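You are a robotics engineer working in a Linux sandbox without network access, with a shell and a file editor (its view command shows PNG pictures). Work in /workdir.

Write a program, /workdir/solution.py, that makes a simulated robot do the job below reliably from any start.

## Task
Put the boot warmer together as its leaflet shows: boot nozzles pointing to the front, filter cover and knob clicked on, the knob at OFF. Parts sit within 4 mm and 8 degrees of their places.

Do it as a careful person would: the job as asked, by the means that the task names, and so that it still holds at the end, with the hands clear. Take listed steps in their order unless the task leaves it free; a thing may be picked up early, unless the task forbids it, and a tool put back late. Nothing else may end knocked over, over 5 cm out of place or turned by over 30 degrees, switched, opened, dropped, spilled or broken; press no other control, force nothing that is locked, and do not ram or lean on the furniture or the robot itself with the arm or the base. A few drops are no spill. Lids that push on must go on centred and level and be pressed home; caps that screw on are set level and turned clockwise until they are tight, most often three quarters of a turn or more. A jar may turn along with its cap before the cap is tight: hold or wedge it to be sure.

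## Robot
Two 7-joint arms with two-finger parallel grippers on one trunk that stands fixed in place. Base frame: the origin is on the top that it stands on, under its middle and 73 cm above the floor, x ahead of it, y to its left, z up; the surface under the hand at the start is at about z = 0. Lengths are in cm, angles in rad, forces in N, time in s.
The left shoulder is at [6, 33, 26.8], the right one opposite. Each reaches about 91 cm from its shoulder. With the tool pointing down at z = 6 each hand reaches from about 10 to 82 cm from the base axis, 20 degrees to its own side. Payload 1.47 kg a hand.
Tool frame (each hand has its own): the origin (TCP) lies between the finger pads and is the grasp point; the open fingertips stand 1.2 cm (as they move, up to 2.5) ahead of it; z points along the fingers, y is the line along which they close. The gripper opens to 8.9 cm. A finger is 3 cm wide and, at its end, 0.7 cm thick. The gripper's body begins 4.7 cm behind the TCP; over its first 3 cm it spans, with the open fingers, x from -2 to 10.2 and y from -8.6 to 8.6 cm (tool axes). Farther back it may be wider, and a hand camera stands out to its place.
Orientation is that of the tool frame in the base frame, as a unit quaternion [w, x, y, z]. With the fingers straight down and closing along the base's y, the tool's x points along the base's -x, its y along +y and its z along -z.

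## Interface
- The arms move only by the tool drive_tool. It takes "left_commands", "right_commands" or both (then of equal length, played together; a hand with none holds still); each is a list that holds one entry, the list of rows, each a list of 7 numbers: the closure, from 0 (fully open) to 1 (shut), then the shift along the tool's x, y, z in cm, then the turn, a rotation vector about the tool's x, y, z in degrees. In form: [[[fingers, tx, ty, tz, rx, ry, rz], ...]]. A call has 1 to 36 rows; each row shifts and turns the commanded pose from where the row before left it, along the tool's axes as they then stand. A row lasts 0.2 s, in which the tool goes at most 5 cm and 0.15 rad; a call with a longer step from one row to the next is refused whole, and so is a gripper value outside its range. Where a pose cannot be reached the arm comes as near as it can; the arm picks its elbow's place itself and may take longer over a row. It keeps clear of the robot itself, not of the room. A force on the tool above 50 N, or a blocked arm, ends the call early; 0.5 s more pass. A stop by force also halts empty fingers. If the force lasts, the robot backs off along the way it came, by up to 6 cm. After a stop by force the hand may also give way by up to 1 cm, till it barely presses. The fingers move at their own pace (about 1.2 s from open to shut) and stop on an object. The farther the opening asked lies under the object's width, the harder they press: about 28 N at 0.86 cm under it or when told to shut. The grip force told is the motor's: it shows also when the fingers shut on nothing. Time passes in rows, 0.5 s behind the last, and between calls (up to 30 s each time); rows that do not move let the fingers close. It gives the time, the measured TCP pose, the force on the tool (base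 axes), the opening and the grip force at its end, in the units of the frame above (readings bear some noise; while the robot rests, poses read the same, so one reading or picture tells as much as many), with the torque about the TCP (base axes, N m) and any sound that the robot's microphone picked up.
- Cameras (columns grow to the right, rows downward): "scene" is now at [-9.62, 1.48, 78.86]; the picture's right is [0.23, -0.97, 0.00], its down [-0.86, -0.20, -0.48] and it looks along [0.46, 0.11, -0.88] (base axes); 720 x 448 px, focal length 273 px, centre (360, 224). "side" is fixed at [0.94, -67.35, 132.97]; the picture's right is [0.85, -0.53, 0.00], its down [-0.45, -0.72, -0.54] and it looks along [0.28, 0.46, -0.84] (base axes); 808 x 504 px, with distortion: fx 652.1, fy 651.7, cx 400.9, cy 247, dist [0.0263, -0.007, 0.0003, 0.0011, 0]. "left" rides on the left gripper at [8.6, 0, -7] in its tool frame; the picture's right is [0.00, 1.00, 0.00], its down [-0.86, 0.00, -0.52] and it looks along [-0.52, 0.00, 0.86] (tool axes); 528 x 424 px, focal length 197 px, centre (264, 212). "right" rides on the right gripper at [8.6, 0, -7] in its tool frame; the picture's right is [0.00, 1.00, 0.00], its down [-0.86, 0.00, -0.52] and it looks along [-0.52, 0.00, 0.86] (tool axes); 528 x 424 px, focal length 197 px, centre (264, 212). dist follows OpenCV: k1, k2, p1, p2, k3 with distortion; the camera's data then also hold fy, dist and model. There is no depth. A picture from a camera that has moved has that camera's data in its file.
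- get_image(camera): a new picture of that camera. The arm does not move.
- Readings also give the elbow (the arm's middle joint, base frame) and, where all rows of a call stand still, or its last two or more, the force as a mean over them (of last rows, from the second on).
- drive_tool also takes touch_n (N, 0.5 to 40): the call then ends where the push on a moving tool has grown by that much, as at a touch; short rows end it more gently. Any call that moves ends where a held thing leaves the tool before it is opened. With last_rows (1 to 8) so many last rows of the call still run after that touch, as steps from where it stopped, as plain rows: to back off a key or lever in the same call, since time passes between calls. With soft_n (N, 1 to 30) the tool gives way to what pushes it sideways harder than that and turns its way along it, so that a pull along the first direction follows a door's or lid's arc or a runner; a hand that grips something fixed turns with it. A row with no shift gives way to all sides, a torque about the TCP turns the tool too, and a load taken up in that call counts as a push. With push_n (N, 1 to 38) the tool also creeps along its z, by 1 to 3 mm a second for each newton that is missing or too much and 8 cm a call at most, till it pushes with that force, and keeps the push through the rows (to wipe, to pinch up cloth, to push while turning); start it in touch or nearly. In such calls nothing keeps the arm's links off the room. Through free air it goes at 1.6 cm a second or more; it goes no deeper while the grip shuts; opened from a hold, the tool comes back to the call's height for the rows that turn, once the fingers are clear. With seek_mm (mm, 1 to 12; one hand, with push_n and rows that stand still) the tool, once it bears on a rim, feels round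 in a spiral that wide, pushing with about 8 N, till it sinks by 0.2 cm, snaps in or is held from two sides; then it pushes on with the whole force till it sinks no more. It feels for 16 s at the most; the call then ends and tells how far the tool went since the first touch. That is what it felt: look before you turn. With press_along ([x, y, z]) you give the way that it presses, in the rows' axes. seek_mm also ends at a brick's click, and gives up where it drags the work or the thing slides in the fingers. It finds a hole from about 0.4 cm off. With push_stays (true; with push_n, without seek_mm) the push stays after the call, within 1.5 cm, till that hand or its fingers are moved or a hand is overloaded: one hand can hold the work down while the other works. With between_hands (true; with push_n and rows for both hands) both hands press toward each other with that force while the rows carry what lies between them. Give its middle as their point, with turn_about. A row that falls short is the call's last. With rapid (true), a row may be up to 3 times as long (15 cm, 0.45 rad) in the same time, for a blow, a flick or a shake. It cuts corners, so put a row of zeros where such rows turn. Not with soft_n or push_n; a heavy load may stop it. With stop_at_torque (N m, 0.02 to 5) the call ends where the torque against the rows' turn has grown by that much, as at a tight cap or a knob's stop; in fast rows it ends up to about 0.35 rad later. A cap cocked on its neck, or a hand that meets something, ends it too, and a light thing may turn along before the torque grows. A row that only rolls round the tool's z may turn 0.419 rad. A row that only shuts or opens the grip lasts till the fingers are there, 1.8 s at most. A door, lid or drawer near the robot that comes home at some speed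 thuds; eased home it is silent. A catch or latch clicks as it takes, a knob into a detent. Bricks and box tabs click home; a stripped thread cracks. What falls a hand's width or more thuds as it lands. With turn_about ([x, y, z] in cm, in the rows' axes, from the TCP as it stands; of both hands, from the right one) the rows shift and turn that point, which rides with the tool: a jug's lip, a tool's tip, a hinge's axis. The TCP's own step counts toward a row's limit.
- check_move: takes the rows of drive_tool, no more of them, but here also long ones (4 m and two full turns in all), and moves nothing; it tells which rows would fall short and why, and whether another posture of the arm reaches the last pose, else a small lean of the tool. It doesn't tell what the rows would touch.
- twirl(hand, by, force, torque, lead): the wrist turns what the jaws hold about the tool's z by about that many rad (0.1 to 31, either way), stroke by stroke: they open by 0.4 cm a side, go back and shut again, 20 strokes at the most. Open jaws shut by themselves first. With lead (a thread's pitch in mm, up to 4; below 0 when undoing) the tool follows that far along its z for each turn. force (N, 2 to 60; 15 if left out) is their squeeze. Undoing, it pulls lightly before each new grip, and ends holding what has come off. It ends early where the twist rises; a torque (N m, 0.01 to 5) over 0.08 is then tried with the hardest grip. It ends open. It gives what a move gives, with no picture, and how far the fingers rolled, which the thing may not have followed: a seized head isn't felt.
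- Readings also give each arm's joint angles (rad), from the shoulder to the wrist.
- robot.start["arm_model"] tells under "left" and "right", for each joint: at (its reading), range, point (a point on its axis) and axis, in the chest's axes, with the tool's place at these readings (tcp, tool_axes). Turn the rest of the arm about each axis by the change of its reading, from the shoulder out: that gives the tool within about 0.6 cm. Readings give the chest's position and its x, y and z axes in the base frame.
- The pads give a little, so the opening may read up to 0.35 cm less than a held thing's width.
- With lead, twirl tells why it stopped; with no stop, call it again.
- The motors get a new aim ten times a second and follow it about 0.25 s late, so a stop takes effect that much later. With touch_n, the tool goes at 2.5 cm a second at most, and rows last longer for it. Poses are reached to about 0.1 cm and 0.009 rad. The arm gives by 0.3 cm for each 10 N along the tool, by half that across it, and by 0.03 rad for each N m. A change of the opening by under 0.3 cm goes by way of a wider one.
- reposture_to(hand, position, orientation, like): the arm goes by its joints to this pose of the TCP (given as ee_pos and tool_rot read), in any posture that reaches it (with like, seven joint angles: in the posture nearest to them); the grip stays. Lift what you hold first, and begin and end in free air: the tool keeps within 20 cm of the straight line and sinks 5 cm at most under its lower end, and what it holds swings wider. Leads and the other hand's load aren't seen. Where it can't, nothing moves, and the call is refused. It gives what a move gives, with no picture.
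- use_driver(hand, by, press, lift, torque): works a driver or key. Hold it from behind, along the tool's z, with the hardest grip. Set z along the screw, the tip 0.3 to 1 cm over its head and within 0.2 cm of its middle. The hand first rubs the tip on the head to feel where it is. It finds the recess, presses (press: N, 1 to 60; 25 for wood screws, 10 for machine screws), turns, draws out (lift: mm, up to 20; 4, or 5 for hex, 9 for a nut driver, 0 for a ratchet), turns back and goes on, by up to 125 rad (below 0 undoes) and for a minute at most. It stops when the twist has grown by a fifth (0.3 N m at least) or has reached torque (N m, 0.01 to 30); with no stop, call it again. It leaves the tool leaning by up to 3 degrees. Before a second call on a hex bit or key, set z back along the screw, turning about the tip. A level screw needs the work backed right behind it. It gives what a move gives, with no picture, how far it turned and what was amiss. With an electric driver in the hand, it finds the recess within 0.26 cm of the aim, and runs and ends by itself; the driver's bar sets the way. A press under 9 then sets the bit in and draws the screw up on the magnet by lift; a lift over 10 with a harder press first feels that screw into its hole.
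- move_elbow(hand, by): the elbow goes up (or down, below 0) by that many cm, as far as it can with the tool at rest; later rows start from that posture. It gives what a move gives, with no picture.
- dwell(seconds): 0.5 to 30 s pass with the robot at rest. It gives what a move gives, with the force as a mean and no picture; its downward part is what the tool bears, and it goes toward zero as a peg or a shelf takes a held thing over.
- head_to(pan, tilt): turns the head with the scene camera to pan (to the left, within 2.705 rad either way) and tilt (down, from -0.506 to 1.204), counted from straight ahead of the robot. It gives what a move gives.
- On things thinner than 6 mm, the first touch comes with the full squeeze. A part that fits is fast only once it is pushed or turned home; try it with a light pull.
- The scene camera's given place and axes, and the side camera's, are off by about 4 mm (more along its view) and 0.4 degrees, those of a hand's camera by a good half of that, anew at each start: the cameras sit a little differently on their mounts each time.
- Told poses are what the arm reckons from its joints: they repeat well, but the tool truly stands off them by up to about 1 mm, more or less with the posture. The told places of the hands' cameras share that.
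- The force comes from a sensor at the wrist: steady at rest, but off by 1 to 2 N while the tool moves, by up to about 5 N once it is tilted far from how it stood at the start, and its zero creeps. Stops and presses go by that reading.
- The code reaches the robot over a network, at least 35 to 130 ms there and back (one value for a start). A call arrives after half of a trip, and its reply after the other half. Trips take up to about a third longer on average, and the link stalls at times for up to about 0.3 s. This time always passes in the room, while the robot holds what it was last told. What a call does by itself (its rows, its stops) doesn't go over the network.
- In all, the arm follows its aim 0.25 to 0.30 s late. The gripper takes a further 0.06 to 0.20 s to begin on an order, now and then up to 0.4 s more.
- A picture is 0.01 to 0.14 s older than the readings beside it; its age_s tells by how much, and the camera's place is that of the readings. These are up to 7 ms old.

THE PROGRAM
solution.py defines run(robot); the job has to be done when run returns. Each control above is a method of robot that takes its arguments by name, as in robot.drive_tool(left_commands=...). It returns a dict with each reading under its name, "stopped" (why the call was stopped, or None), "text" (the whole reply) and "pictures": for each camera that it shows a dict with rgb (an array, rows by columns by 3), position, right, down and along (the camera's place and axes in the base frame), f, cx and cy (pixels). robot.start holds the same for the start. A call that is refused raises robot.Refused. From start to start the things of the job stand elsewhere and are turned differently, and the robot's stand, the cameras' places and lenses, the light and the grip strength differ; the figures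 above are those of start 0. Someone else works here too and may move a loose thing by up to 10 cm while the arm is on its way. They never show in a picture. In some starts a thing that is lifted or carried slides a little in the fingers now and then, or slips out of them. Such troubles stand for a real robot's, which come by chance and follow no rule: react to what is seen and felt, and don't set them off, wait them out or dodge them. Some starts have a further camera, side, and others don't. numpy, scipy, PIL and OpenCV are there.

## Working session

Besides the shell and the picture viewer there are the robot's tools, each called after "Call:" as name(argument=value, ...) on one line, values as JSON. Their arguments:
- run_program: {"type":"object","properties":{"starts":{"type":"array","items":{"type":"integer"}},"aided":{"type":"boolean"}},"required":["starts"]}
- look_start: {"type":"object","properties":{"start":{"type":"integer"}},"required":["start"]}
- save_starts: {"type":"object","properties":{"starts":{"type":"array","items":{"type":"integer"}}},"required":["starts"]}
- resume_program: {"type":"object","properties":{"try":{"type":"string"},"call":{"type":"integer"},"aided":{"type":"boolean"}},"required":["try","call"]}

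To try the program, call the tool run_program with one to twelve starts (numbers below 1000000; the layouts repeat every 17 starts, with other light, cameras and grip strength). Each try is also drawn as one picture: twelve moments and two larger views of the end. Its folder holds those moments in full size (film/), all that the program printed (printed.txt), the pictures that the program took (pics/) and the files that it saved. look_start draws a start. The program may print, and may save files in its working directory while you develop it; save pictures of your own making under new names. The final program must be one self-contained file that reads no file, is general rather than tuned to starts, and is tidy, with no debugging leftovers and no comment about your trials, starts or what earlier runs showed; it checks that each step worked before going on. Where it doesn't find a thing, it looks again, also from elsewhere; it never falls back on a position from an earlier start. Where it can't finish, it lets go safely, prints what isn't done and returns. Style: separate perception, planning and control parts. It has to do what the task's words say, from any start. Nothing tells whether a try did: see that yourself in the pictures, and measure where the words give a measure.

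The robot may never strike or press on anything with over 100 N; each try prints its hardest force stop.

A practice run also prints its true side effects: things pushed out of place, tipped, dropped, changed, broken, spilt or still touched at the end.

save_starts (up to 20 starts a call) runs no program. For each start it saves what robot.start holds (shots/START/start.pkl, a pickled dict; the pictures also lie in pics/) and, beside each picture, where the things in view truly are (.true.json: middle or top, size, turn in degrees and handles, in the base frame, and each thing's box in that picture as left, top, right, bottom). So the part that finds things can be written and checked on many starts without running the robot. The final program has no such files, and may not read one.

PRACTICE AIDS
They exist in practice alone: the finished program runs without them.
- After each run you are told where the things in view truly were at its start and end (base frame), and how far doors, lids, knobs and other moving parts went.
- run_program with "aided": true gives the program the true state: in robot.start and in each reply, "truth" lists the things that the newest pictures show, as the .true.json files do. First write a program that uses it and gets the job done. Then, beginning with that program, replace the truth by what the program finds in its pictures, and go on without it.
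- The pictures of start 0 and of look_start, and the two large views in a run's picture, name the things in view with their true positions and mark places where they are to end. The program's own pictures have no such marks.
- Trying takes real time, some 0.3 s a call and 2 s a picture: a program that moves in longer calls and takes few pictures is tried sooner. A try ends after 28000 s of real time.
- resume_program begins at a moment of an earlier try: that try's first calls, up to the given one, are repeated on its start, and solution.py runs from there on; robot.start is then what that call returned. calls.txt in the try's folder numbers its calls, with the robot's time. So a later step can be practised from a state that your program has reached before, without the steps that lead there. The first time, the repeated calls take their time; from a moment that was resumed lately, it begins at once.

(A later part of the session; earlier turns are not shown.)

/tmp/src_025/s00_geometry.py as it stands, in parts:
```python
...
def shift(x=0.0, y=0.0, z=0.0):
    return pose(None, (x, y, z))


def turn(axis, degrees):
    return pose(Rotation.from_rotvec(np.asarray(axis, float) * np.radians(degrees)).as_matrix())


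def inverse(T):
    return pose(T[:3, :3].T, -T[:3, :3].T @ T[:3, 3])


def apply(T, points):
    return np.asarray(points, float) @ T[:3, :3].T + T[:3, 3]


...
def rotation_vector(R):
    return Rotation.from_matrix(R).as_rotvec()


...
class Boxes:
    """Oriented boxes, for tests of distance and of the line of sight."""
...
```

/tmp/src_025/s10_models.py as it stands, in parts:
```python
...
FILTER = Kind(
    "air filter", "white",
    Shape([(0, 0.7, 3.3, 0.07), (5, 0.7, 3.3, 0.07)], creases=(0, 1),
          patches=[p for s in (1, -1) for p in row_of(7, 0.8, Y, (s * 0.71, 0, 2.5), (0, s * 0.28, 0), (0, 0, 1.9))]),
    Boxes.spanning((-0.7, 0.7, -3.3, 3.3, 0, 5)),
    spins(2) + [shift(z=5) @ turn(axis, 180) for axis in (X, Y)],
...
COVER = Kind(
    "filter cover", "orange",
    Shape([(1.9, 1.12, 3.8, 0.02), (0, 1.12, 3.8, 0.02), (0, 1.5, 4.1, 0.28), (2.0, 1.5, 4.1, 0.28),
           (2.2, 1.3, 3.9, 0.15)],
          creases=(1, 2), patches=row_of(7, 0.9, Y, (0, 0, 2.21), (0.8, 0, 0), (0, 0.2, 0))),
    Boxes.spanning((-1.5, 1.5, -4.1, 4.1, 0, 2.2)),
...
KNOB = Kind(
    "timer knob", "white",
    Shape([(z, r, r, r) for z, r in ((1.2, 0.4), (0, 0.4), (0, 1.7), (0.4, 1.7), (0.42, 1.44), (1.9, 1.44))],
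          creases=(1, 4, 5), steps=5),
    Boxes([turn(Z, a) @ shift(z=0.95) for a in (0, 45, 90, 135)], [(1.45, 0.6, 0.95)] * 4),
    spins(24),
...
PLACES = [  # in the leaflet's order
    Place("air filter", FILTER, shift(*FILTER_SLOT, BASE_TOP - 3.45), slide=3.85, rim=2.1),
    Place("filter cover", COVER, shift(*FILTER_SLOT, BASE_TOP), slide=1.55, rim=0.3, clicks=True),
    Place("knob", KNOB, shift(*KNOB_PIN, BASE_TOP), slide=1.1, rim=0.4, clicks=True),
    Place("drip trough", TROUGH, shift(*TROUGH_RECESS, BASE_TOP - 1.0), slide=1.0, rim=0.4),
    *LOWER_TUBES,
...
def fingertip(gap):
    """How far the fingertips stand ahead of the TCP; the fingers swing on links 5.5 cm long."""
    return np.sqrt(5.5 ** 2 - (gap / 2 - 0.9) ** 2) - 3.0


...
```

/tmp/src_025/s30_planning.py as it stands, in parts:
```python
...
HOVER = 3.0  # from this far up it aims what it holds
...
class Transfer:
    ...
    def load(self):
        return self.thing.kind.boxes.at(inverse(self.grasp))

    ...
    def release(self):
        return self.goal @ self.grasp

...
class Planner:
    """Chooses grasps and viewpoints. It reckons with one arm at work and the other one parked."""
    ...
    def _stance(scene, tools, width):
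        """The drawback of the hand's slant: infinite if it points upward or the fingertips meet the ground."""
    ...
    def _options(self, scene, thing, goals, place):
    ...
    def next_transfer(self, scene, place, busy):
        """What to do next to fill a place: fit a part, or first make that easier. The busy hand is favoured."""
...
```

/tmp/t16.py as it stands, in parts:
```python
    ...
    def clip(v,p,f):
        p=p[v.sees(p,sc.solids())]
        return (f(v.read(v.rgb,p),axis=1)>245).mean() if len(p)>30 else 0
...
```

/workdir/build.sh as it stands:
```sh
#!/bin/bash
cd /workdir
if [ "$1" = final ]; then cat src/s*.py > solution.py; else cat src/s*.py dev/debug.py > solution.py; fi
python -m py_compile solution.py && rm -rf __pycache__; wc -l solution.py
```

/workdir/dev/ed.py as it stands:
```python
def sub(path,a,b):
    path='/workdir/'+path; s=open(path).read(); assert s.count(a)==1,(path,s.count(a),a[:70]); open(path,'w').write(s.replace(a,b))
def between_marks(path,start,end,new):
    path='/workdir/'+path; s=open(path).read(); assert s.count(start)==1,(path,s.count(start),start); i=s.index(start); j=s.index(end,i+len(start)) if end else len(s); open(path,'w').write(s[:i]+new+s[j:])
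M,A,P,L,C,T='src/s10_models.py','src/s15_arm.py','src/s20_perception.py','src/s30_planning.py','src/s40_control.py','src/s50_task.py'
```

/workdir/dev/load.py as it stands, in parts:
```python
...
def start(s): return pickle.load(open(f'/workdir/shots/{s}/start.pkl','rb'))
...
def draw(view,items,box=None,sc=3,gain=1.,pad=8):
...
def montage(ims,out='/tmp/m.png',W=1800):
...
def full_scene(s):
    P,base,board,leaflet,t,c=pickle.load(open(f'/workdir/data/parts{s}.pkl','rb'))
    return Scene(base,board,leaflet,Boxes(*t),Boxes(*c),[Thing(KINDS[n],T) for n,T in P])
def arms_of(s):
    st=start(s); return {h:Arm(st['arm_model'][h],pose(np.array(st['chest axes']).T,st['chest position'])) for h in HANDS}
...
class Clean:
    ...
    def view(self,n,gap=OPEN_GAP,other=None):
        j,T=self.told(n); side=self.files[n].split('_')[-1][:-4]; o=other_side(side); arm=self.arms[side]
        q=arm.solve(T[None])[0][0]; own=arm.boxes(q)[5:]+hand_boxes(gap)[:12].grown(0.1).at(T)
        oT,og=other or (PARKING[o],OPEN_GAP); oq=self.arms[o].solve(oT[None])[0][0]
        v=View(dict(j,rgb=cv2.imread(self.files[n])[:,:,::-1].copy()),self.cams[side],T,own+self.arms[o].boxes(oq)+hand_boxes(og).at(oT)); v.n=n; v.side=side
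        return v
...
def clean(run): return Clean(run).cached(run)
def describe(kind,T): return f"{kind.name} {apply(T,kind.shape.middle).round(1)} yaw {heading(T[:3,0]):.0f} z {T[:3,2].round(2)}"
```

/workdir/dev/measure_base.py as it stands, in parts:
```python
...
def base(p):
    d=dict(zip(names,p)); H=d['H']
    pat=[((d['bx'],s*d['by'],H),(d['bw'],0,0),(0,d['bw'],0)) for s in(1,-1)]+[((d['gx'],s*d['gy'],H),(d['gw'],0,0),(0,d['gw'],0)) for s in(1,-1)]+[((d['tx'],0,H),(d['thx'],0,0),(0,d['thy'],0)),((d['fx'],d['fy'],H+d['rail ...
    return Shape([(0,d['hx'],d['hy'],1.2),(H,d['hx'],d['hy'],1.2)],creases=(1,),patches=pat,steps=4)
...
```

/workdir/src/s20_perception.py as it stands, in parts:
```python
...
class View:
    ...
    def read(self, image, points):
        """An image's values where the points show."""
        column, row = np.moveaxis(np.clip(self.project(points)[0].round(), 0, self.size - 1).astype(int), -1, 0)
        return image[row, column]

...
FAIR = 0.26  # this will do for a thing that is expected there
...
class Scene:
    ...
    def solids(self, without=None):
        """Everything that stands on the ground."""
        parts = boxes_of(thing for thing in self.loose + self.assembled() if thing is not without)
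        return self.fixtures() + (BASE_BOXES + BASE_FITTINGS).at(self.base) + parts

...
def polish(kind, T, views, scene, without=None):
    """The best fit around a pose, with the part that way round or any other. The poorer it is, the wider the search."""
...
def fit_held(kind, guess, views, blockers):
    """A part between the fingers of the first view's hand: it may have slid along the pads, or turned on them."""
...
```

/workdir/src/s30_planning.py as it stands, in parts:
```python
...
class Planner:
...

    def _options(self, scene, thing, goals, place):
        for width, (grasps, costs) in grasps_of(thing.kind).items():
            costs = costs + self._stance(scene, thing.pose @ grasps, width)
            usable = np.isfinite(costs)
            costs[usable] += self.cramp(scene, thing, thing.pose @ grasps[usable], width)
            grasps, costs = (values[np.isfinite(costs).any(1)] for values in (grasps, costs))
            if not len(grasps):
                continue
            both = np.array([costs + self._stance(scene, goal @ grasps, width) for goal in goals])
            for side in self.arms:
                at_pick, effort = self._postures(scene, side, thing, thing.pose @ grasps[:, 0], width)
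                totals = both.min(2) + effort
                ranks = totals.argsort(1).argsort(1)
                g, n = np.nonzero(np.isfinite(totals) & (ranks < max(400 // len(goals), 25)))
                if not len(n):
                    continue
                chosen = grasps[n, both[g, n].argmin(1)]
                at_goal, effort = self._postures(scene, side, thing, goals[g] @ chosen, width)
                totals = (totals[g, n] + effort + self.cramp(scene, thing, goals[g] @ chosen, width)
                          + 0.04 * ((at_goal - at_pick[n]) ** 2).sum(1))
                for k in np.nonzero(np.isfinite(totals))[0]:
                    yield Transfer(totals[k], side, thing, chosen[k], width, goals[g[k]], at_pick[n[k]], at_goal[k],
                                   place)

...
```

View /tmp/m.png

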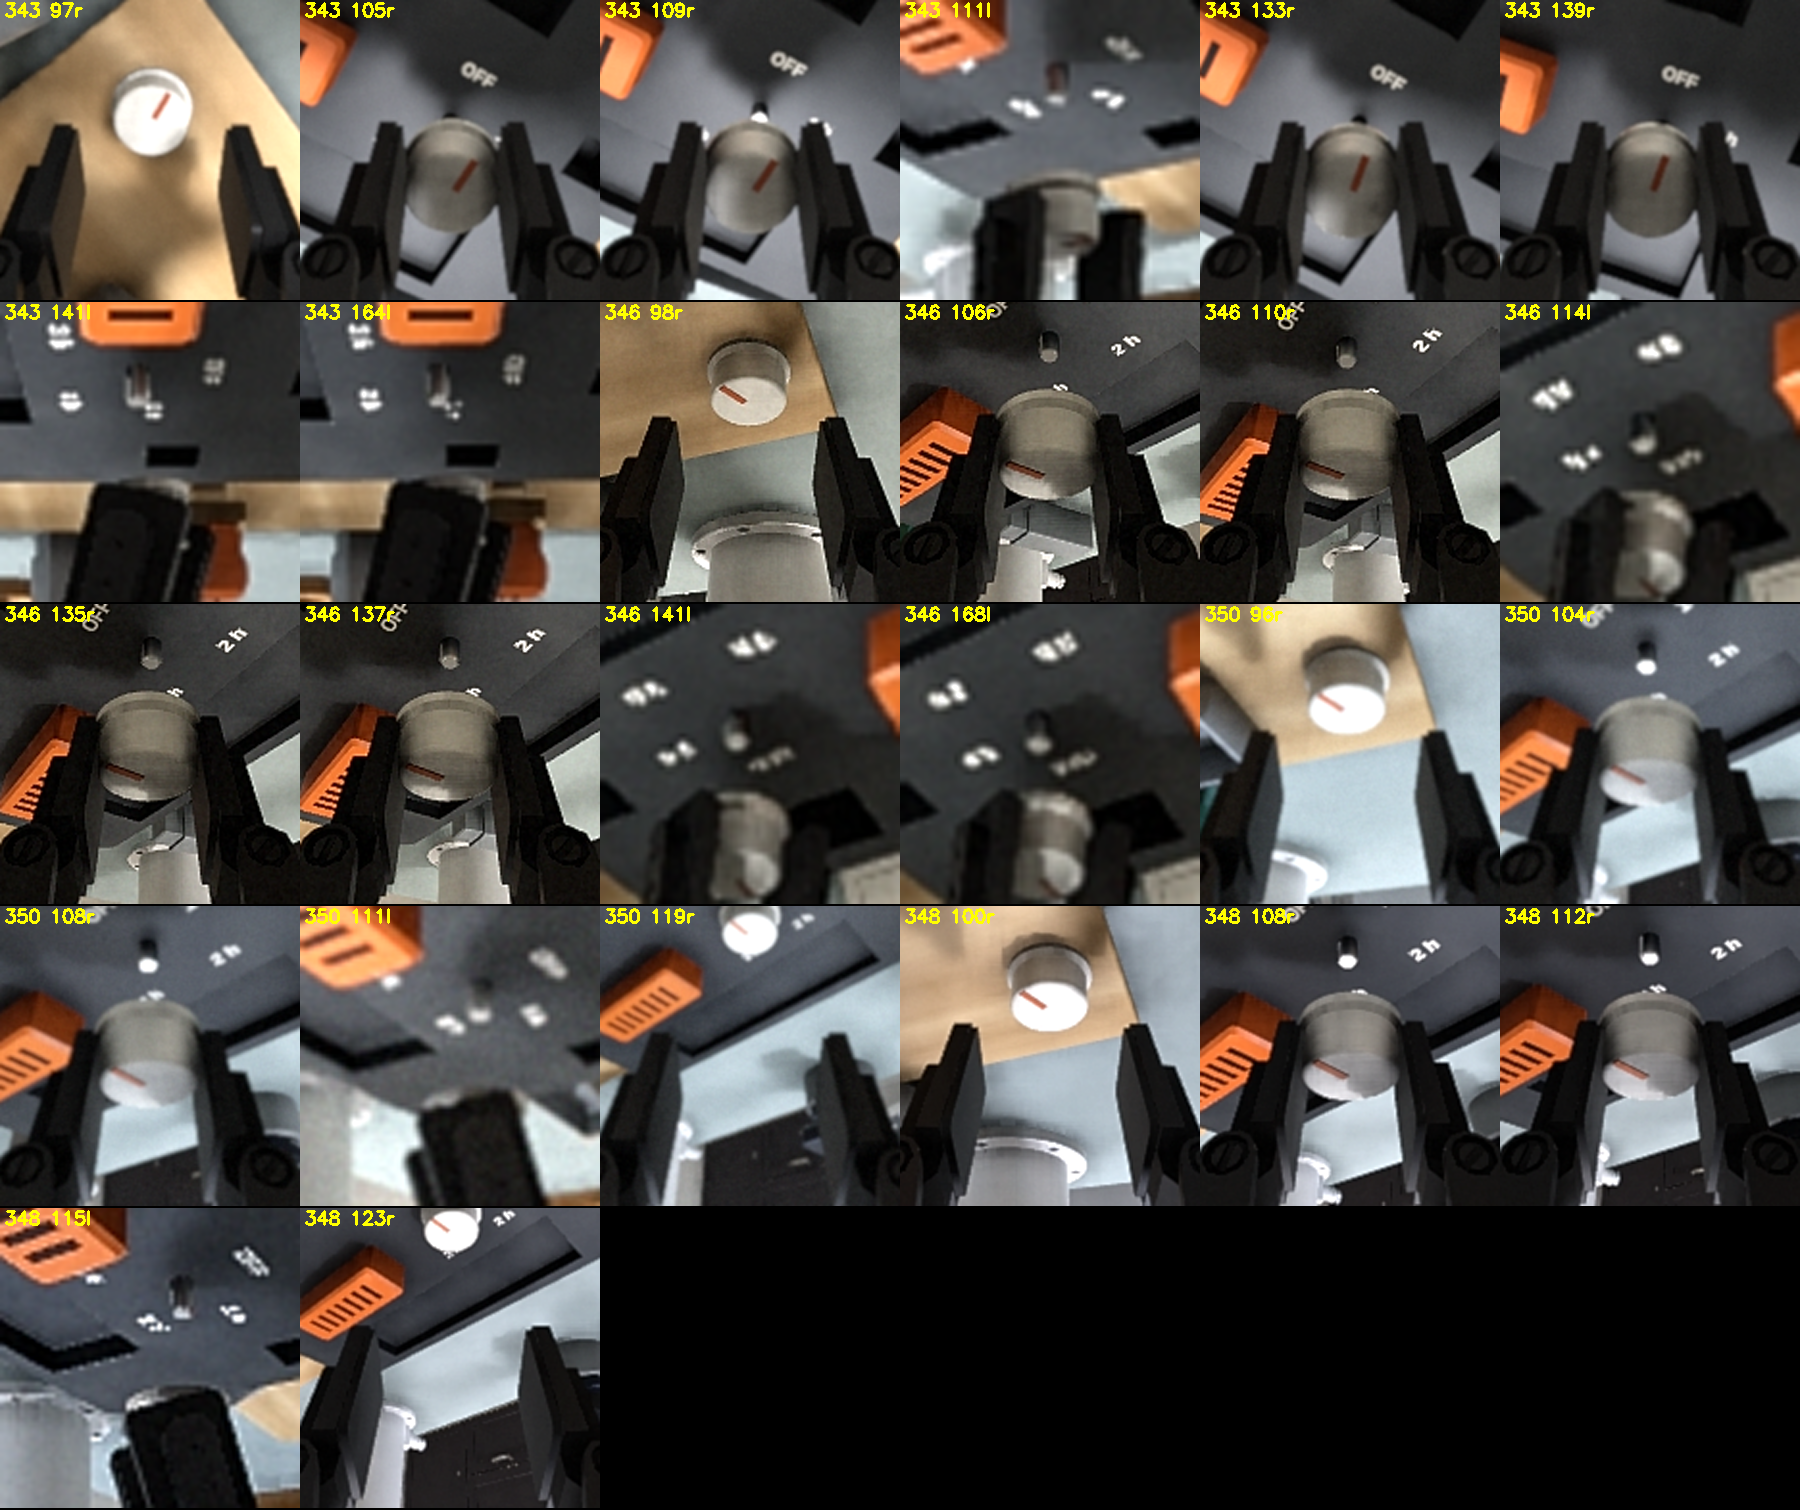

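```bash
cd /workdir && cat > /tmp/ks.py <<'E'
import glob,os,json,numpy as np,re
M=np.array([[0,1,0],[-0.8557,0,-0.5175],[-0.5175,0,0.8557]]).T
for D in sorted(glob.glob('/workdir/runs/0[12]*_start*')):
    b=int(os.path.basename(D)[:3])
    if b<18: continue
    try:
        calls=[l.split() for l in open(D+'/calls.txt')]
        gi=[c for c in calls if 'get_image' in c]
        fs=[f for f in sorted(glob.glob(D+'/pics/*.json')) if not os.path.basename(f).startswith('000')]
        P=[]
        for c,f in zip(gi,fs):
            j=json.load(open(f)); R=np.array([j['right'],j['down'],j['along']]).T@M.T; p=np.array(j['position'])-R@[8.6,0,-7]; P.append((int(c[0]),p,R))
        if not P: continue
        # hovers over the cover/filter give base y
        hv=[(n,p,R) for n,p,R in P if 32.5<p[0]<35.5 and 14<p[2]<17 and n<300]
        y0=hv[0][1][1]
        k=[(n,p,R) for n,p,R in hv if abs(p[1]-(y0-9.4))<1.5]
        txt=[l.strip()[9:40] for l in open(D+'/printed.txt') if 'knob' in l and l.startswith('Setback')]
        print(os.path.basename(D),'lean %+.0f'%np.degrees(np.arcsin(k[0][2][2,0])),'hovers',len(k),[n for n,_,_ in k],txt)
    except Exception as e: print(os.path.basename(D),'?',type(e).__name__)
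E
python /tmp/ks.py | cut -c1-170
```

```text
018_start51 ? IndexError
018_start52 ? IndexError
018_start53 lean -15 hovers 1 [105] []
018_start54 lean +15 hovers 1 [107] []
018_start55 lean -0 hovers 1 [107] []
018_start56 lean +0 hovers 1 [118] []
018_start57 lean -15 hovers 1 [107] []
018_start58 lean -0 hovers 1 [106] []
018_start59 lean -15 hovers 1 [120] ["the timer knob isn't as it was."]
018_start60 lean -15 hovers 1 [102] []
018_start62 ? IndexError
018_start66 lean -0 hovers 2 [105, 107] []
019_start170 ? IndexError
019_start171 lean +0 hovers 1 [105] []
019_start173 ? IndexError
019_start176 lean -15 hovers 1 [106] []
019_start178 lean -15 hovers 1 [107] []
019_start179 lean -15 hovers 1 [100] []
019_start180 lean -15 hovers 1 [104] []
019_start182 ? IndexError
019_start183 lean -14 hovers 3 [101, 103, 105] []
019_start184 ? IndexError
019_start185 lean +0 hovers 4 [106, 110, 112, 114] []
019_start186 lean +0 hovers 1 [119] []
020_start170 ? IndexError
020_start171 lean -0 hovers 2 [105, 107] []
020_start186 lean -0 hovers 1 [145] []
021_start170 ? IndexError
022_start170 ? IndexError
023_start202 lean +0 hovers 1 [129] []
023_start203 lean -15 hovers 3 [106, 108, 110] []
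023_start204 ? IndexError
023_start205 lean +0 hovers 1 [107] []
023_start206 lean -15 hovers 1 [105] []
023_start207 lean +15 hovers 1 [108] []
023_start208 lean +0 hovers 1 [107] []
023_start210 lean -15 hovers 1 [106] []
023_start211 lean +0 hovers 2 [108, 110] []
023_start212 lean -15 hovers 1 [106] []
023_start213 lean -15 hovers 1 [100] []
023_start215 ? IndexError
024_start221 ? IndexError
024_start222 lean +0 hovers 1 [131] []
024_start223 lean -15 hovers 1 [125] ['the fingers met something by th']
024_start224 lean +15 hovers 1 [104] []
024_start227 lean -15 hovers 1 [106] []
024_start228 lean -0 hovers 1 [282] []
024_start229 lean -15 hovers 1 [106] []
024_start230 lean -15 hovers 1 [99] []
024_start232 ? IndexError
024_start233 lean +0 hovers 1 [119] []
024_start236 lean +0 hovers 4 [128, 130, 156, 162] ["the knob isn't in its place."]
024_start237 lean -15 hovers 3 [107, 109, 111] []
025_start340 ? IndexError
025_start341 lean -0 hovers 1 [128] []
025_start342 lean -15 hovers 3 [106, 108, 110] []
025_start343 lean +15 hovers 9 [105, 107, 109, 133, 137, 139, 160, 162, 214] ["the knob doesn't go in."]
025_start344 lean +0 hovers 1 [107] []
025_start345 lean +0 hovers 1 [118] []
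025_start346 lean -15 hovers 8 [106, 108, 110, 135, 137, 162, 164, 236] ["the knob doesn't go in.", "the timer knob isn't as it was."]
025_start347 lean +0 hovers 1 [138] []
025_start348 lean -15 hovers 3 [108, 110, 112] ["the knob isn't in its place."]
025_start349 lean -15 hovers 1 [126] []
025_start350 lean -15 hovers 3 [104, 106, 108] []
025_start351 ? IndexError
```

```bash
cd /workdir && cat > /tmp/k2.py <<'E'
exec(open('/workdir/dev/load.py').read())
CASES={'025_start343':((95,97),(105,107,109),111),'025_start346':((96,98),(106,108,110),114),'025_start350':((94,96),(104,106,108),111),'025_start348':((98,100),(108,110,112),115)}
ims=[]
for run in sys.argv[1:]:
    pre,hov,side=CASES[run]
    c=clean(run); s=c.scene
    k=[t for t in s.loose if t.kind is KNOB][0]
    s.loose=[t for t in s.loose if t.kind not in (FILTER,COVER)]; s.fitted={p:p.pose for p in PLACES[:2]}
    print(run,'survey',describe(KNOB,k.pose))
    V=[c.view(n,gap=4.5) for n in pre]
    for vs in (V[:1],V):
        f=polish(KNOB,k.pose,vs,s,k); k.pose=f.pose; print('  pre',round(f.quality,2),describe(KNOB,f.pose),apply(f.pose,[0,0,0]))
    s.loose.remove(k)
    ims+=[draw(v,[(KNOB.shape,f.pose,Boxes())],sc=5,pad=6) for v in V]
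    goal=s.base@PLACES[2].pose
    H=[c.view(n,gap=3.1) for n in hov]
    grasp=inverse(shift(z=HOVER+1.1)@goal)@H[0].tool; g0=grasp
    def rel(g):
        d=g0@inverse(g)   # the part in the frame of where it was planned
        R=g0[:3,:3].T
        return f'shift(tool) {R@d[:3,3]} turn(part) {np.degrees(rotation_vector(d[:3,:3]))} turn(tool) {R@np.degrees(rotation_vector(d[:3,:3]))}'
    for vs in [[h] for h in H]+[[H[-1],c.view(side,other=(H[-1].tool,3.1))]]:
        f=fit_held(KNOB,vs[0].tool@inverse(grasp),vs,s.solids())
        if f.quality>FAIR: grasp=inverse(f.pose)@vs[0].tool
        print('  held',[v.n for v in vs],round(f.quality,2),f.points,rel(inverse(f.pose)@vs[0].tool))
    ims+=[draw(H[0],[(KNOB.shape,H[0].tool@inverse(g0),Boxes())],sc=5,pad=6,gain=1.5)]+[draw(v,[(KNOB.shape,f.pose,Boxes())],sc=5 if v is vs[0] else 10,pad=6,gain=1.5) for v in vs]
    pickle.dump(ims,open(f'/tmp/ims_{run}.pkl','wb')); ims=[]
E
export OMP_NUM_THREADS=1; (python /tmp/k2.py 025_start343 025_start346 > /tmp/a.txt 2>&1 &  python /tmp/k2.py 025_start348 025_start350 > /tmp/b.txt 2>&1; wait); cat /tmp/a.txt /tmp/b.txt
python - <<'E'
exec(open('/workdir/dev/load.py').read())
montage([i for r in (343,346,348,350) for i in pickle.load(open(f'/tmp/ims_025_start{r}.pkl','rb'))],W=1600)
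E
```

```text
025_start343 survey timer knob [ 25.7 -27.8   2.2] yaw -154 z [0. 0. 1.]
  pre 0.51 timer knob [ 25.8 -27.9   2.2] yaw -158 z [0. 0. 1.] [ 25.83 -27.87   1.2 ]
  pre 0.64 timer knob [ 25.8 -27.9   2.2] yaw -158 z [ 0. -0.  1.] [ 25.84 -27.88   1.2 ]
  held [105] 0.48 70.0 shift(tool) [0.04 0.04 0.06] turn(part) [ 0.17 -3.81  0.81] turn(tool) [-1.5   3.38 -1.25]
  held [107] 0.39 71.0 shift(tool) [0.09 0.06 0.04] turn(part) [ 0.21 -5.25  1.56] turn(tool) [-1.97  4.63 -2.15]
  held [109] 0.46 71.0 shift(tool) [-0.23  0.05  0.14] turn(part) [-2.62 -1.14 -0.22] turn(tool) [-2.79 -0.34 -0.53]
  held [109, 111] 0.43 96.0 shift(tool) [-0.18  0.05  0.1 ] turn(part) [-2.96 -1.61 -0.19] turn(tool) [-3.3  -0.11 -0.7 ]
025_start346 survey timer knob [ 26.7 -39.1   2.2] yaw 24 z [-0. -0.  1.]
  pre 0.6 timer knob [ 26.8 -39.2   2.1] yaw 24 z [-0.  0.  1.] [ 26.79 -39.21   1.2 ]
  pre 0.66 timer knob [ 26.8 -39.2   2.1] yaw 24 z [-0.  0.  1.] [ 26.78 -39.21   1.2 ]
  held [106] 0.58 74.0 shift(tool) [-0.04 -0.11 -0.25] turn(part) [ 0.17 -0.13  8.98] turn(tool) [-2.12  0.02 -8.73]
  held [108] 0.57 80.0 shift(tool) [ 0.02 -0.11 -0.33] turn(part) [-0.14  0.47  9.6 ] turn(tool) [-2.9  -0.18 -9.16]
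  held [110] 0.53 81.0 shift(tool) [ 0.07 -0.1  -0.38] turn(part) [-0.44  0.36 10.46] turn(tool) [-3.25  0.1  -9.96]
  held [110, 114] 0.54 103.0 shift(tool) [ 0.06 -0.1  -0.37] turn(part) [-0.69  0.51 10.47] turn(tool) [-3.53  0.17 -9.9 ]
025_start348 survey timer knob [ 26.6 -44.2   2.1] yaw 24 z [0. 0. 1.]
  pre 0.58 timer knob [ 26.8 -44.3   2.2] yaw 25 z [-0.  0.  1.] [ 26.77 -44.27   1.2 ]
  pre 0.68 timer knob [ 26.8 -44.3   2.1] yaw 24 z [-0.  0.  1.] [ 26.77 -44.26   1.2 ]
  held [108] 0.6 74.0 shift(tool) [ 0.01  0.09 -0.07] turn(part) [-1.19 -2.56 -2.89] turn(tool) [1.68 2.65 2.54]
  held [110] 0.59 75.0 shift(tool) [ 0.03  0.09 -0.1 ] turn(part) [-1.23 -2.49 -3.36] turn(tool) [1.72 2.64 3.02]
  held [112] 0.6 75.0 shift(tool) [ 0.01  0.09 -0.08] turn(part) [-1.25 -2.4  -2.81] turn(tool) [1.51 2.58 2.51]
  held [112, 115] 0.59 83.0 shift(tool) [ 0.07  0.1  -0.14] turn(part) [-1.4  -2.48 -2.92] turn(tool) [1.49 2.74 2.63]
025_start350 survey timer knob [ 26.6 -49.2   2.2] yaw 23 z [0. 0. 1.]
  pre 0.48 timer knob [ 26.7 -49.2   2.2] yaw 26 z [0. 0. 1.] [ 26.65 -49.19   1.2 ]
  pre 0.56 timer knob [ 26.6 -49.2   2.2] yaw 25 z [ 0. -0.  1.] [ 26.63 -49.18   1.2 ]
  held [104] 0.5 72.0 shift(tool) [ 0.09  0.08 -0.21] turn(part) [-0.9  -2.08 -4.25] turn(tool) [1.92 2.1  3.89]
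  held [106] 0.49 68.0 shift(tool) [ 0.05  0.09 -0.17] turn(part) [-0.9  -1.76 -3.6 ] turn(tool) [1.53 1.88 3.32]
  held [108] 0.49 69.0 shift(tool) [ 0.07  0.1  -0.17] turn(part) [-1.16 -1.92 -3.54] turn(tool) [1.44 2.17 3.28]
  held [108, 111] 0.47 79.0 shift(tool) [ 0.09  0.09 -0.2 ] turn(part) [-1.21 -1.73 -3.47] turn(tool) [1.26 2.07 3.26]
```

View /tmp/m.png

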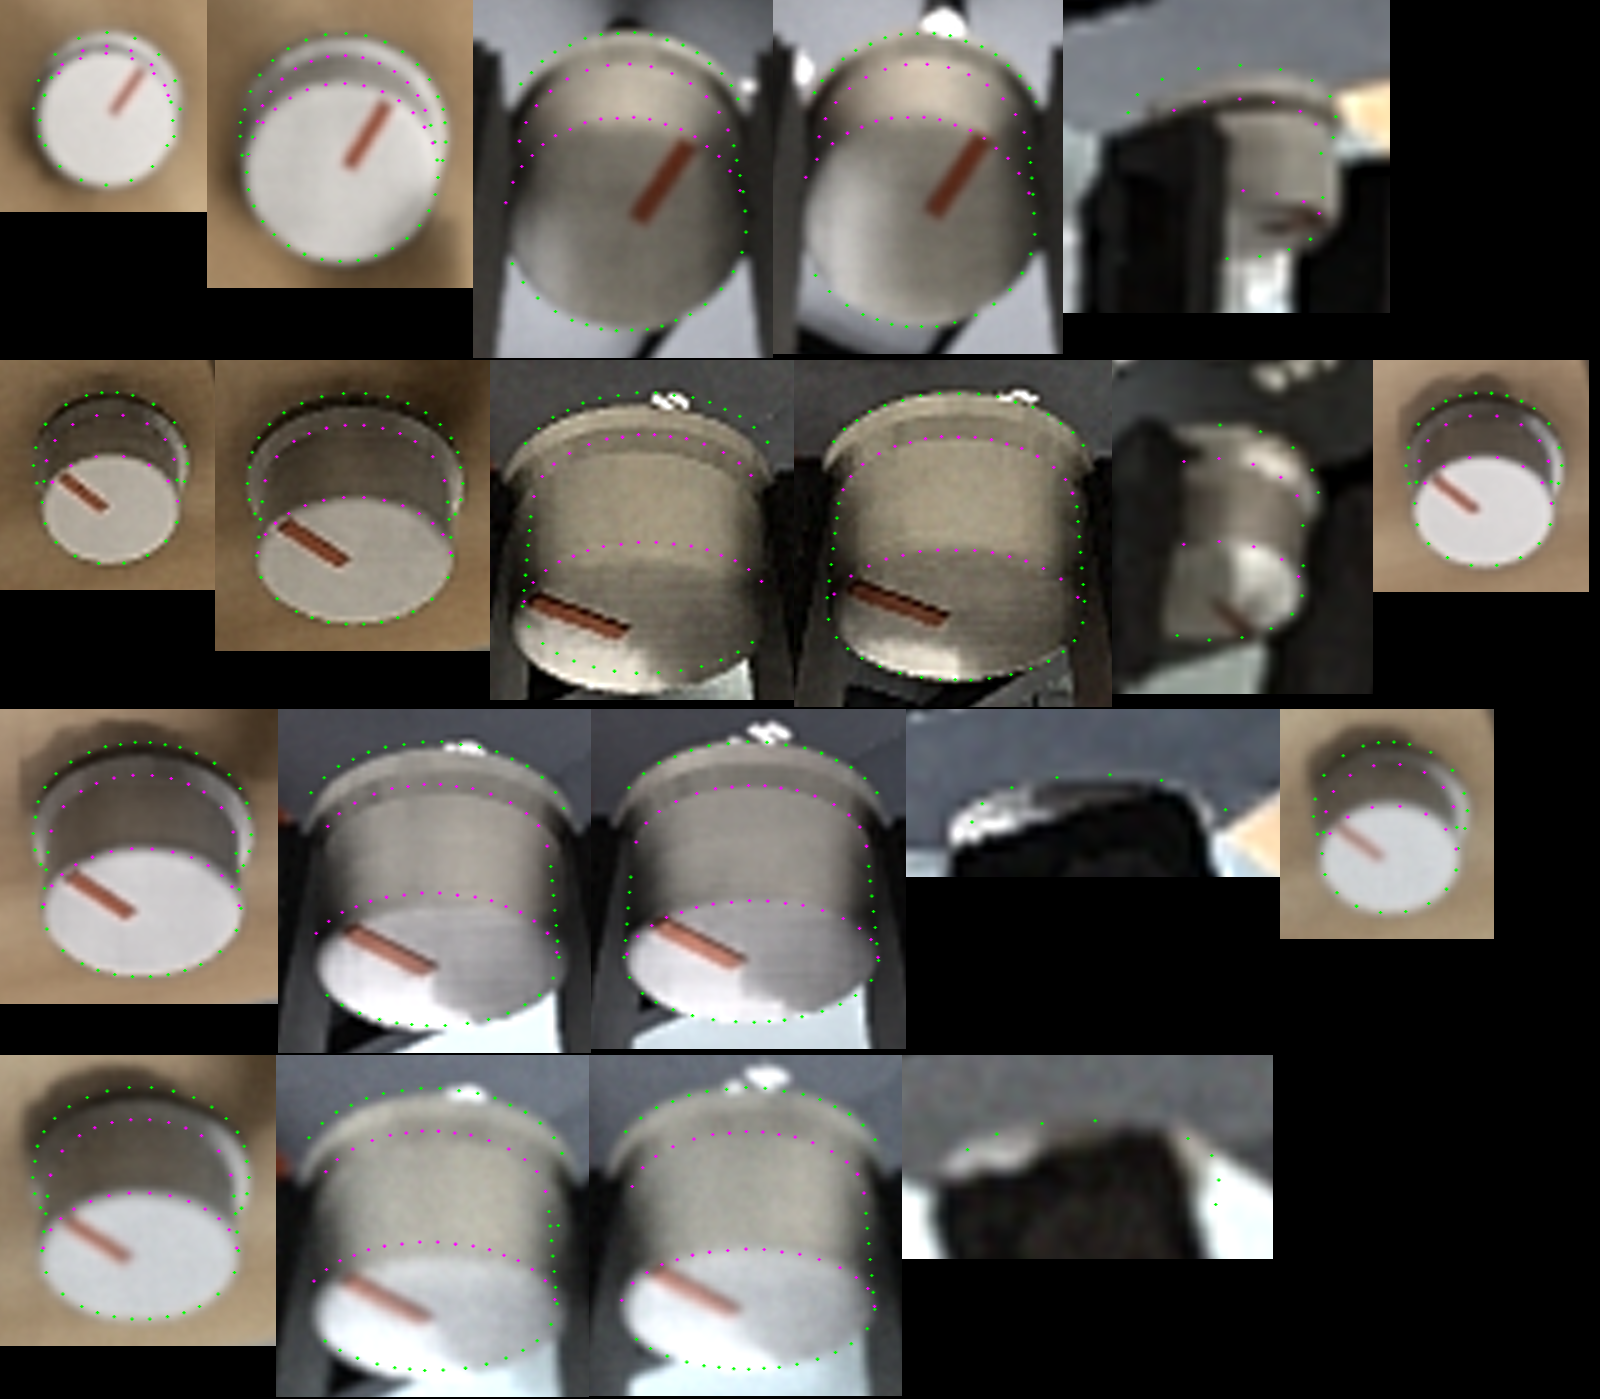

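```bash
cd /workdir && cp solution.py /tmp/solution_025.py && cat > solution.py <<'E'
def run(robot):
    r = robot.get_image(camera="right")
    print(r["right_ee_pos"], r["right_tool_rot"], r["right_finger_gap"])
    for t in r["truth"]:
        if "knob" in t["name"] or "base" in t["name"]:
            print(t)
E
sed -n 96,136p runs/025_start346/calls.txt | tr '\n' ';'
```

```text
96 185.3 s get_image;97 187.2 s drive_tool;98 187.3 s get_image;99 191.2 s drive_tool;100 192.6 s drive_tool;101 193.5 s drive_tool;102 195.2 s drive_tool;103 196.7 s drive_tool;104 198.9 s reposture_to;105 199.8 s drive_tool;106 199.8 s get_image;107 201.9 s drive_tool;108 202.0 s get_image;109 203.8 s drive_tool;110 203.9 s get_image;111 207.0 s reposture_to;112 208.8 s reposture_to;113 210.7 s reposture_to;114 210.8 s get_image;115 212.9 s reposture_to;116 214.9 s reposture_to;117 216.9 s reposture_to;118 221.6 s drive_tool;119 224.3 s drive_tool;120 225.7 s drive_tool;121 227.5 s drive_tool;122 228.8 s drive_tool;123 229.6 s drive_tool;124 230.9 s drive_tool;125 231.7 s drive_tool;126 233.0 s drive_tool;127 233.8 s drive_tool;128 235.1 s drive_tool;129 236.0 s drive_tool;130 237.2 s drive_tool;131 238.1 s drive_tool;132 239.3 s drive_tool;133 240.8 s drive_tool;134 241.7 s drive_tool;135 241.8 s get_image;136 243.5 s drive_tool;
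```

Call:
resume_program(try="025_start346", call=114, aided=true)

```text
start 346: the program crashed; ended at 211 s after 1 calls; force stops 0; side effects: bd knob is still touched; picture: runs/026_start346/film.png
truly, at the start (base frame, cm): boot tube middle [46.3, 31.5, 6.6], turned -126.0 degrees; boot tube middle [49.1, -28.7, 6.6], turned 13.0 degrees; boot tube middle [11.0, 20.7, 2.1], turned -168.0 degrees; boot tube middle [49.5, -36.0, 6.6], turned -149.0 degrees; boot nozzle middle [38.0, 41.0, 4.7], turned -90.0 degrees; glove tube middle [21.5, 33.0, 6.0], turned -116.0 degrees; glove paddle middle [26.0, 52.3, 1.3], turned -3.0 degrees; boot nozzle middle [38.0, -37.0, 4.7], turned -90.0 degrees; glove tube middle [57.4, -33.7, 4.8], turned 119.0 degrees; glove paddle middle [26.3, -19.5, 6.0], turned -124.0 degrees; air filter middle [27.4, 36.5, 3.7], turned -90.0 degrees; drip trough middle [17.1, -18.6, 1.2], turned 90.0 degrees; filter cover middle [27.4, 25.0, 2.3], turned -90.0 degrees; timer knob middle [26.7, -39.2, 2.2], turned -65.0 degrees; boot warmer base middle [34.4, 2.0, 5.3], turned -90.0 degrees; boot warmer leaflet middle [65.1, 12.0, 13.3], turned -89.0 degrees
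truly, at the end (base frame, cm): boot tube middle [46.3, 31.5, 6.6], turned -126.0 degrees; boot tube middle [49.1, -28.7, 6.6], turned 13.0 degrees; boot tube middle [11.0, 20.7, 2.1], turned -168.0 degrees; boot tube middle [49.5, -36.0, 6.6], turned -149.0 degrees; boot nozzle middle [38.0, 41.0, 4.7], turned -90.0 degrees; glove tube middle [21.5, 33.0, 6.0], turned -116.0 degrees; glove paddle middle [26.0, 52.3, 1.3], turned -3.0 degrees; boot nozzle middle [38.0, -37.0, 4.7], turned -90.0 degrees; glove tube middle [57.4, -33.7, 4.8], turned 119.0 degrees; glove paddle middle [26.3, -19.5, 6.0], turned -124.0 degrees; air filter middle [33.9, 6.2, 7.3], turned -90.0 degrees; drip trough middle [17.1, -18.6, 1.2], turned 90.0 degrees; filter cover middle [33.9, 6.2, 9.3], turned -90.0 degrees; timer knob middle [33.8, -3.3, 13.3], turned -91.0 degrees; boot warmer base middle [34.4, 2.0, 5.3], turned -90.0 degrees; boot warmer board middle [37.9, 2.0, 1.4], turned -90.0 degrees
Traceback (most recent call last):
  File "solution.py", line 3, in run
    print(r["right_ee_pos"], r["right_tool_rot"], r["right_finger_gap"])
          ~^^^^^^^^^^^^^^^^
KeyError: 'right_ee_pos'
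```

```bash
cd /workdir && cat > solution.py <<'E'
def run(robot):
    print(robot.start["text"][:900])
    r = robot.get_image(camera="right")
    for t in r["truth"]:
        if "knob" in t["name"] or "base" in t["name"]:
            print(t)
E
```

```text
(no output)
```

Call:
resume_program(try="025_start346", call=121, aided=true)

```text
start 346: the program ran to its end; ended at 228 s after 1 calls; force stops 0; side effects: bd knob is still touched; picture: runs/027_start346/film.png
truly, at the start (base frame, cm): boot tube middle [46.3, 31.5, 6.6], turned -126.0 degrees; boot tube middle [49.1, -28.7, 6.6], turned 13.0 degrees; boot tube middle [11.0, 20.7, 2.1], turned -168.0 degrees; boot tube middle [49.5, -36.0, 6.6], turned -149.0 degrees; boot nozzle middle [38.0, 41.0, 4.7], turned -90.0 degrees; glove tube middle [21.5, 33.0, 6.0], turned -116.0 degrees; glove paddle middle [26.0, 52.3, 1.3], turned -3.0 degrees; boot nozzle middle [38.0, -37.0, 4.7], turned -90.0 degrees; glove tube middle [57.4, -33.7, 4.8], turned 119.0 degrees; glove paddle middle [26.3, -19.5, 6.0], turned -124.0 degrees; air filter middle [27.4, 36.5, 3.7], turned -90.0 degrees; drip trough middle [17.1, -18.6, 1.2], turned 90.0 degrees; filter cover middle [27.4, 25.0, 2.3], turned -90.0 degrees; timer knob middle [26.7, -39.2, 2.2], turned -65.0 degrees; boot warmer base middle [34.4, 2.0, 5.3], turned -90.0 degrees; boot warmer leaflet middle [65.1, 12.0, 13.3], turned -89.0 degrees
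truly, at the end (base frame, cm): boot tube middle [46.3, 31.5, 6.6], turned -126.0 degrees; boot tube middle [49.1, -28.7, 6.6], turned 13.0 degrees; boot tube middle [11.0, 20.7, 2.1], turned -168.0 degrees; boot tube middle [49.5, -36.0, 6.6], turned -149.0 degrees; boot nozzle middle [38.0, 41.0, 4.7], turned -90.0 degrees; glove tube middle [21.5, 33.0, 6.0], turned -116.0 degrees; glove paddle middle [26.0, 52.3, 1.3], turned -3.0 degrees; boot nozzle middle [38.0, -37.0, 4.7], turned -90.0 degrees; glove tube middle [57.4, -33.7, 4.8], turned 119.0 degrees; glove paddle middle [26.3, -19.5, 6.0], turned -124.0 degrees; drip trough middle [17.1, -18.6, 1.2], turned 90.0 degrees; filter cover middle [33.9, 6.2, 9.3], turned -90.0 degrees; timer knob middle [33.9, -3.2, 9.3], turned -91.0 degrees; boot warmer base middle [34.4, 2.0, 5.3], turned -90.0 degrees; boot warmer board middle [37.9, 2.0, 1.4], turned -90.0 degrees; boot warmer leaflet middle [65.1, 12.0, 13.3], turned -89.0 degrees
time: 227.5
left_ee_pos: [13.98, 60.01, 40.01]
left_tool_rot: [-0.001, 0.82, 0.573, -0.001]
left_wrist_force: [-0.3, 0.2, 0.2]
left_wrist_torque: [-0.03, -0.05, 0.0]
left_finger_gap: 8.0
left_gripper_force: 0.1
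left_joint angles: [-1.239, -0.621, -0.026, 2.096, -0.017, 1.667, -0.042]
left_elbow: [1.69, 21.01, 53.69]
right_ee_pos: [33.81, -3.04, 11.03]
right_tool_rot: [-0.065, 0.875, -0.465, -0.115]
right_wrist_force: [0.0, -0.6, 3.4]
right_wrist_torque: [0.0, 0.03, 0.0]
right_finger_gap: 2.94
right_gripper_force: 26.6
right_joint angles: [0.66, -0.031, 0.065, 2.468, 0.41, 0.705, 1.386]
right_elbow: [9.2, -30.11, 56.31]
right joints allow a turn about the tool's z of: [1.571, -4.363]
chest position: [0.0, -0.0, 26.81]
chest axes: [[1.0, 0.0, 0.0], [0.0, 1.0, 0.0], [0.0, 0.0, 1.0]]
stopped in row 6 (right hand): the force on the tool changed by as much as was asked; the commanded pose now 
{'name': 'timer knob', 'centre': [33.9, -3.2, 9.3], 'size': [3.1, 2.9, 1.9], 'yaw': -91.0, 'tilt': 0, 'foot_top_z': [8.3, 10.2]}
{'name': 'boot warmer base', 'centre': [34.4, 2.0, 5.3], 'size': [30.0, 20.0, 8.1], 'yaw': -90.0, 'tilt': 0, 'foot_top_z': [1.2, 9.3]}
```

```bash
cd /workdir && cat > /tmp/pl.py <<'E'
exec(open('/workdir/dev/load.py').read())
for s in map(int,sys.argv[1:]):
    if not os.path.exists(f'/workdir/data/parts{s}.pkl'): continue
    sc=full_scene(s); pl=Planner(arms_of(s)); out=[]
    sc.loose=[t for t in sc.loose if t.kind is not FILTER]; sc.fitted={PLACES[0]:PLACES[0].pose}
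    for p in PLACES[1:3]:
        t=pl.next_transfer(sc,p,'left')
        if t: out.append(f"{t.thing.kind.name[:12]:12s} {t.side[0]} {'fit' if t.place else 'SET'} cost {t.cost:.2f} w{t.width} lean {np.degrees(np.arccos(-t.release[2,2].clip(-1,1))):2.0f} tip {apply(t.grasp,[0,0,fingertip(t.width)]).round(2)}")
        sc.loose=[x for x in sc.loose if x.kind is not p.kind]; sc.fitted[p]=p.pose
    print(s,' | '.join(out),flush=True)
E
export OMP_NUM_THREADS=1
(python /tmp/pl.py 0 1 2 3 4 5 6 7 8 > /tmp/a.txt 2>&1 & python /tmp/pl.py 9 10 11 12 13 14 15 16 > /tmp/b.txt 2>&1; wait); cat /tmp/a.txt /tmp/b.txt
cat > /tmp/e.py <<'E'
exec(open('/workdir/dev/ed.py').read())
sub(L,'''    def _options(self, scene, thing, goals, place):
''','''    def _options(self, scene, thing, goals, place):
        # What clicks goes right down to the base, where the corner of a slanted finger may land before it.
        slant_weight = 8 if place and place.clicks else 1
''')
sub(L,'costs + self._stance(scene, goal @ grasps, width) for goal','costs + slant_weight * self._stance(scene, goal @ grasps, width) for goal')
E
python /tmp/e.py; echo AFTER
(python /tmp/pl.py 0 1 2 3 4 5 6 7 8 > /tmp/a.txt 2>&1 & python /tmp/pl.py 9 10 11 12 13 14 15 16 > /tmp/b.txt 2>&1; wait); cat /tmp/a.txt /tmp/b.txt; ./build.sh final
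```

```text
0 glove paddle l SET cost 4.81 w1.8 lean  0 tip [0. 0. 6.] | timer knob   r fit cost 1.94 w3.1 lean 15 tip [-0.52  0.52  0.63]
1 filter cover r fit cost 1.92 w3.0 lean 15 tip [ 0.   -0.77  0.78] | timer knob   r fit cost 1.35 w3.1 lean  0 tip [0.   0.   0.45]
2 filter cover r fit cost 1.52 w3.0 lean  0 tip [0.   0.   1.05] | timer knob   r fit cost 2.43 w3.1 lean 15 tip [-0.64 -0.37  0.63]
3 filter cover l fit cost 2.56 w3.0 lean 15 tip [ 0.   -0.16  0.62] | timer knob   r fit cost 2.99 w3.1 lean 15 tip [0.64 0.37 0.63]
4 filter cover r fit cost 3.33 w8.2 lean  0 tip [0.  0.  0.6] | timer knob   r fit cost 1.91 w3.1 lean  0 tip [0.   0.   0.45]
5 filter cover l fit cost 1.03 w3.0 lean  0 tip [0.  0.  0.6] | timer knob   r fit cost 1.60 w3.1 lean 15 tip [-0.52  0.52  0.63]
6 filter cover r fit cost 1.18 w3.0 lean  0 tip [0.  0.  0.6] | timer knob   r fit cost 1.98 w3.1 lean 15 tip [-0.52  0.52  0.63]
7 filter cover r fit cost 1.19 w3.0 lean  0 tip [0.  0.  0.6] | timer knob   r fit cost 1.99 w3.1 lean  0 tip [0.   0.   0.45]
8 filter cover r fit cost 2.23 w3.0 lean 15 tip [ 0.   -0.16  0.62] | timer knob   r fit cost 1.72 w3.1 lean 15 tip [-0.52  0.52  0.63]
9 filter cover l fit cost 2.67 w3.0 lean 15 tip [ 0.   -0.73  0.78] | timer knob   r fit cost 2.27 w3.1 lean 15 tip [-0.52  0.52  0.63]
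10 filter cover r fit cost 0.93 w3.0 lean  0 tip [0.  0.  0.6] | timer knob   r fit cost 1.71 w3.1 lean  0 tip [0.   0.   0.45]
11 filter cover r fit cost 3.17 w3.0 lean  0 tip [0.  3.  0.6] | timer knob   r fit cost 4.39 w3.1 lean  0 tip [-0.28 -1.06  0.65]
12 filter cover l fit cost 3.08 w3.0 lean  0 tip [ 0.  -3.6  0.6] | timer knob   r fit cost 1.10 w3.1 lean  0 tip [0.   0.   0.45]
13 filter cover l fit cost 2.53 w3.0 lean 15 tip [ 0.   -0.16  0.62] | timer knob   l fit cost 2.42 w3.1 lean 15 tip [0.   0.04 0.91]
14 filter cover r fit cost 2.14 w3.0 lean 15 tip [ 0.   -1.34  0.62] | timer knob   r fit cost 2.15 w3.1 lean 15 tip [0.71 0.19 0.63]
15 filter cover r fit cost 0.93 w3.0 lean  0 tip [0.  0.  0.6] | timer knob   r fit cost 1.83 w3.1 lean  0 tip [0.  0.  0.9]
16 filter cover r fit cost 1.07 w3.0 lean  0 tip [0.  0.  0.6] | timer knob   r fit cost 2.19 w3.1 lean 15 tip [-0.03  0.03  0.91]
AFTER
0 glove paddle l SET cost 5.34 w1.8 lean  0 tip [0. 0. 6.] | timer knob   r fit cost 2.53 w3.1 lean 15 tip [-0.52  0.52  0.63]
1 filter cover r fit cost 2.16 w3.0 lean  0 tip [ 0.  -2.1  0.6] | timer knob   r fit cost 1.35 w3.1 lean  0 tip [0.   0.   0.45]
2 filter cover r fit cost 1.52 w3.0 lean  0 tip [0.   0.   1.05] | timer knob   r fit cost 3.03 w3.1 lean 15 tip [-0.64 -0.37  0.63]
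3 filter cover l fit cost 3.15 w3.0 lean 15 tip [ 0.   -0.16  0.62] | timer knob   r fit cost 3.59 w3.1 lean 15 tip [0.64 0.37 0.63]
4 filter cover r fit cost 3.33 w8.2 lean  0 tip [0.  0.  0.6] | timer knob   r fit cost 1.91 w3.1 lean  0 tip [0.   0.   0.45]
5 filter cover l fit cost 1.03 w3.0 lean  0 tip [0.  0.  0.6] | timer knob   r fit cost 1.69 w3.1 lean  0 tip [0.   0.   0.45]
6 filter cover r fit cost 1.18 w3.0 lean  0 tip [0.  0.  0.6] | timer knob   r fit cost 2.58 w3.1 lean 15 tip [-0.52  0.52  0.63]
7 filter cover r fit cost 1.19 w3.0 lean  0 tip [0.  0.  0.6] | timer knob   r fit cost 1.99 w3.1 lean  0 tip [0.   0.   0.45]
8 filter cover r fit cost 2.82 w3.0 lean 15 tip [ 0.   -0.16  0.62] | timer knob   r fit cost 2.23 w3.1 lean  0 tip [0.   0.   0.45]
9 filter cover l fit cost 3.27 w3.0 lean 15 tip [ 0.   -0.73  0.78] | timer knob   r fit cost 2.87 w3.1 lean 15 tip [-0.52  0.52  0.63]
10 filter cover r fit cost 0.93 w3.0 lean  0 tip [0.  0.  0.6] | timer knob   r fit cost 1.71 w3.1 lean  0 tip [0.   0.   0.45]
11 filter cover r fit cost 3.17 w3.0 lean  0 tip [0.  3.  0.6] | timer knob   r fit cost 4.39 w3.1 lean  0 tip [-0.28 -1.06  0.65]
12 filter cover l fit cost 3.08 w3.0 lean  0 tip [ 0.  -3.6  0.6] | timer knob   r fit cost 1.10 w3.1 lean  0 tip [0.   0.   0.45]
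13 filter cover l fit cost 3.12 w3.0 lean 15 tip [ 0.   -0.16  0.62] | timer knob   l fit cost 3.02 w3.1 lean 15 tip [0.   0.04 0.91]
14 filter cover r fit cost 2.50 w3.0 lean  0 tip [ 0.  -3.   0.6] | timer knob   r fit cost 2.74 w3.1 lean 15 tip [0.71 0.19 0.63]
15 filter cover r fit cost 0.93 w3.0 lean  0 tip [0.  0.  0.6] | timer knob   r fit cost 1.83 w3.1 lean  0 tip [0.  0.  0.9]
16 filter cover r fit cost 1.07 w3.0 lean  0 tip [0.  0.  0.6] | timer knob   r fit cost 2.23 w3.1 lean  0 tip [0.   0.   0.45]
2642 solution.py
```

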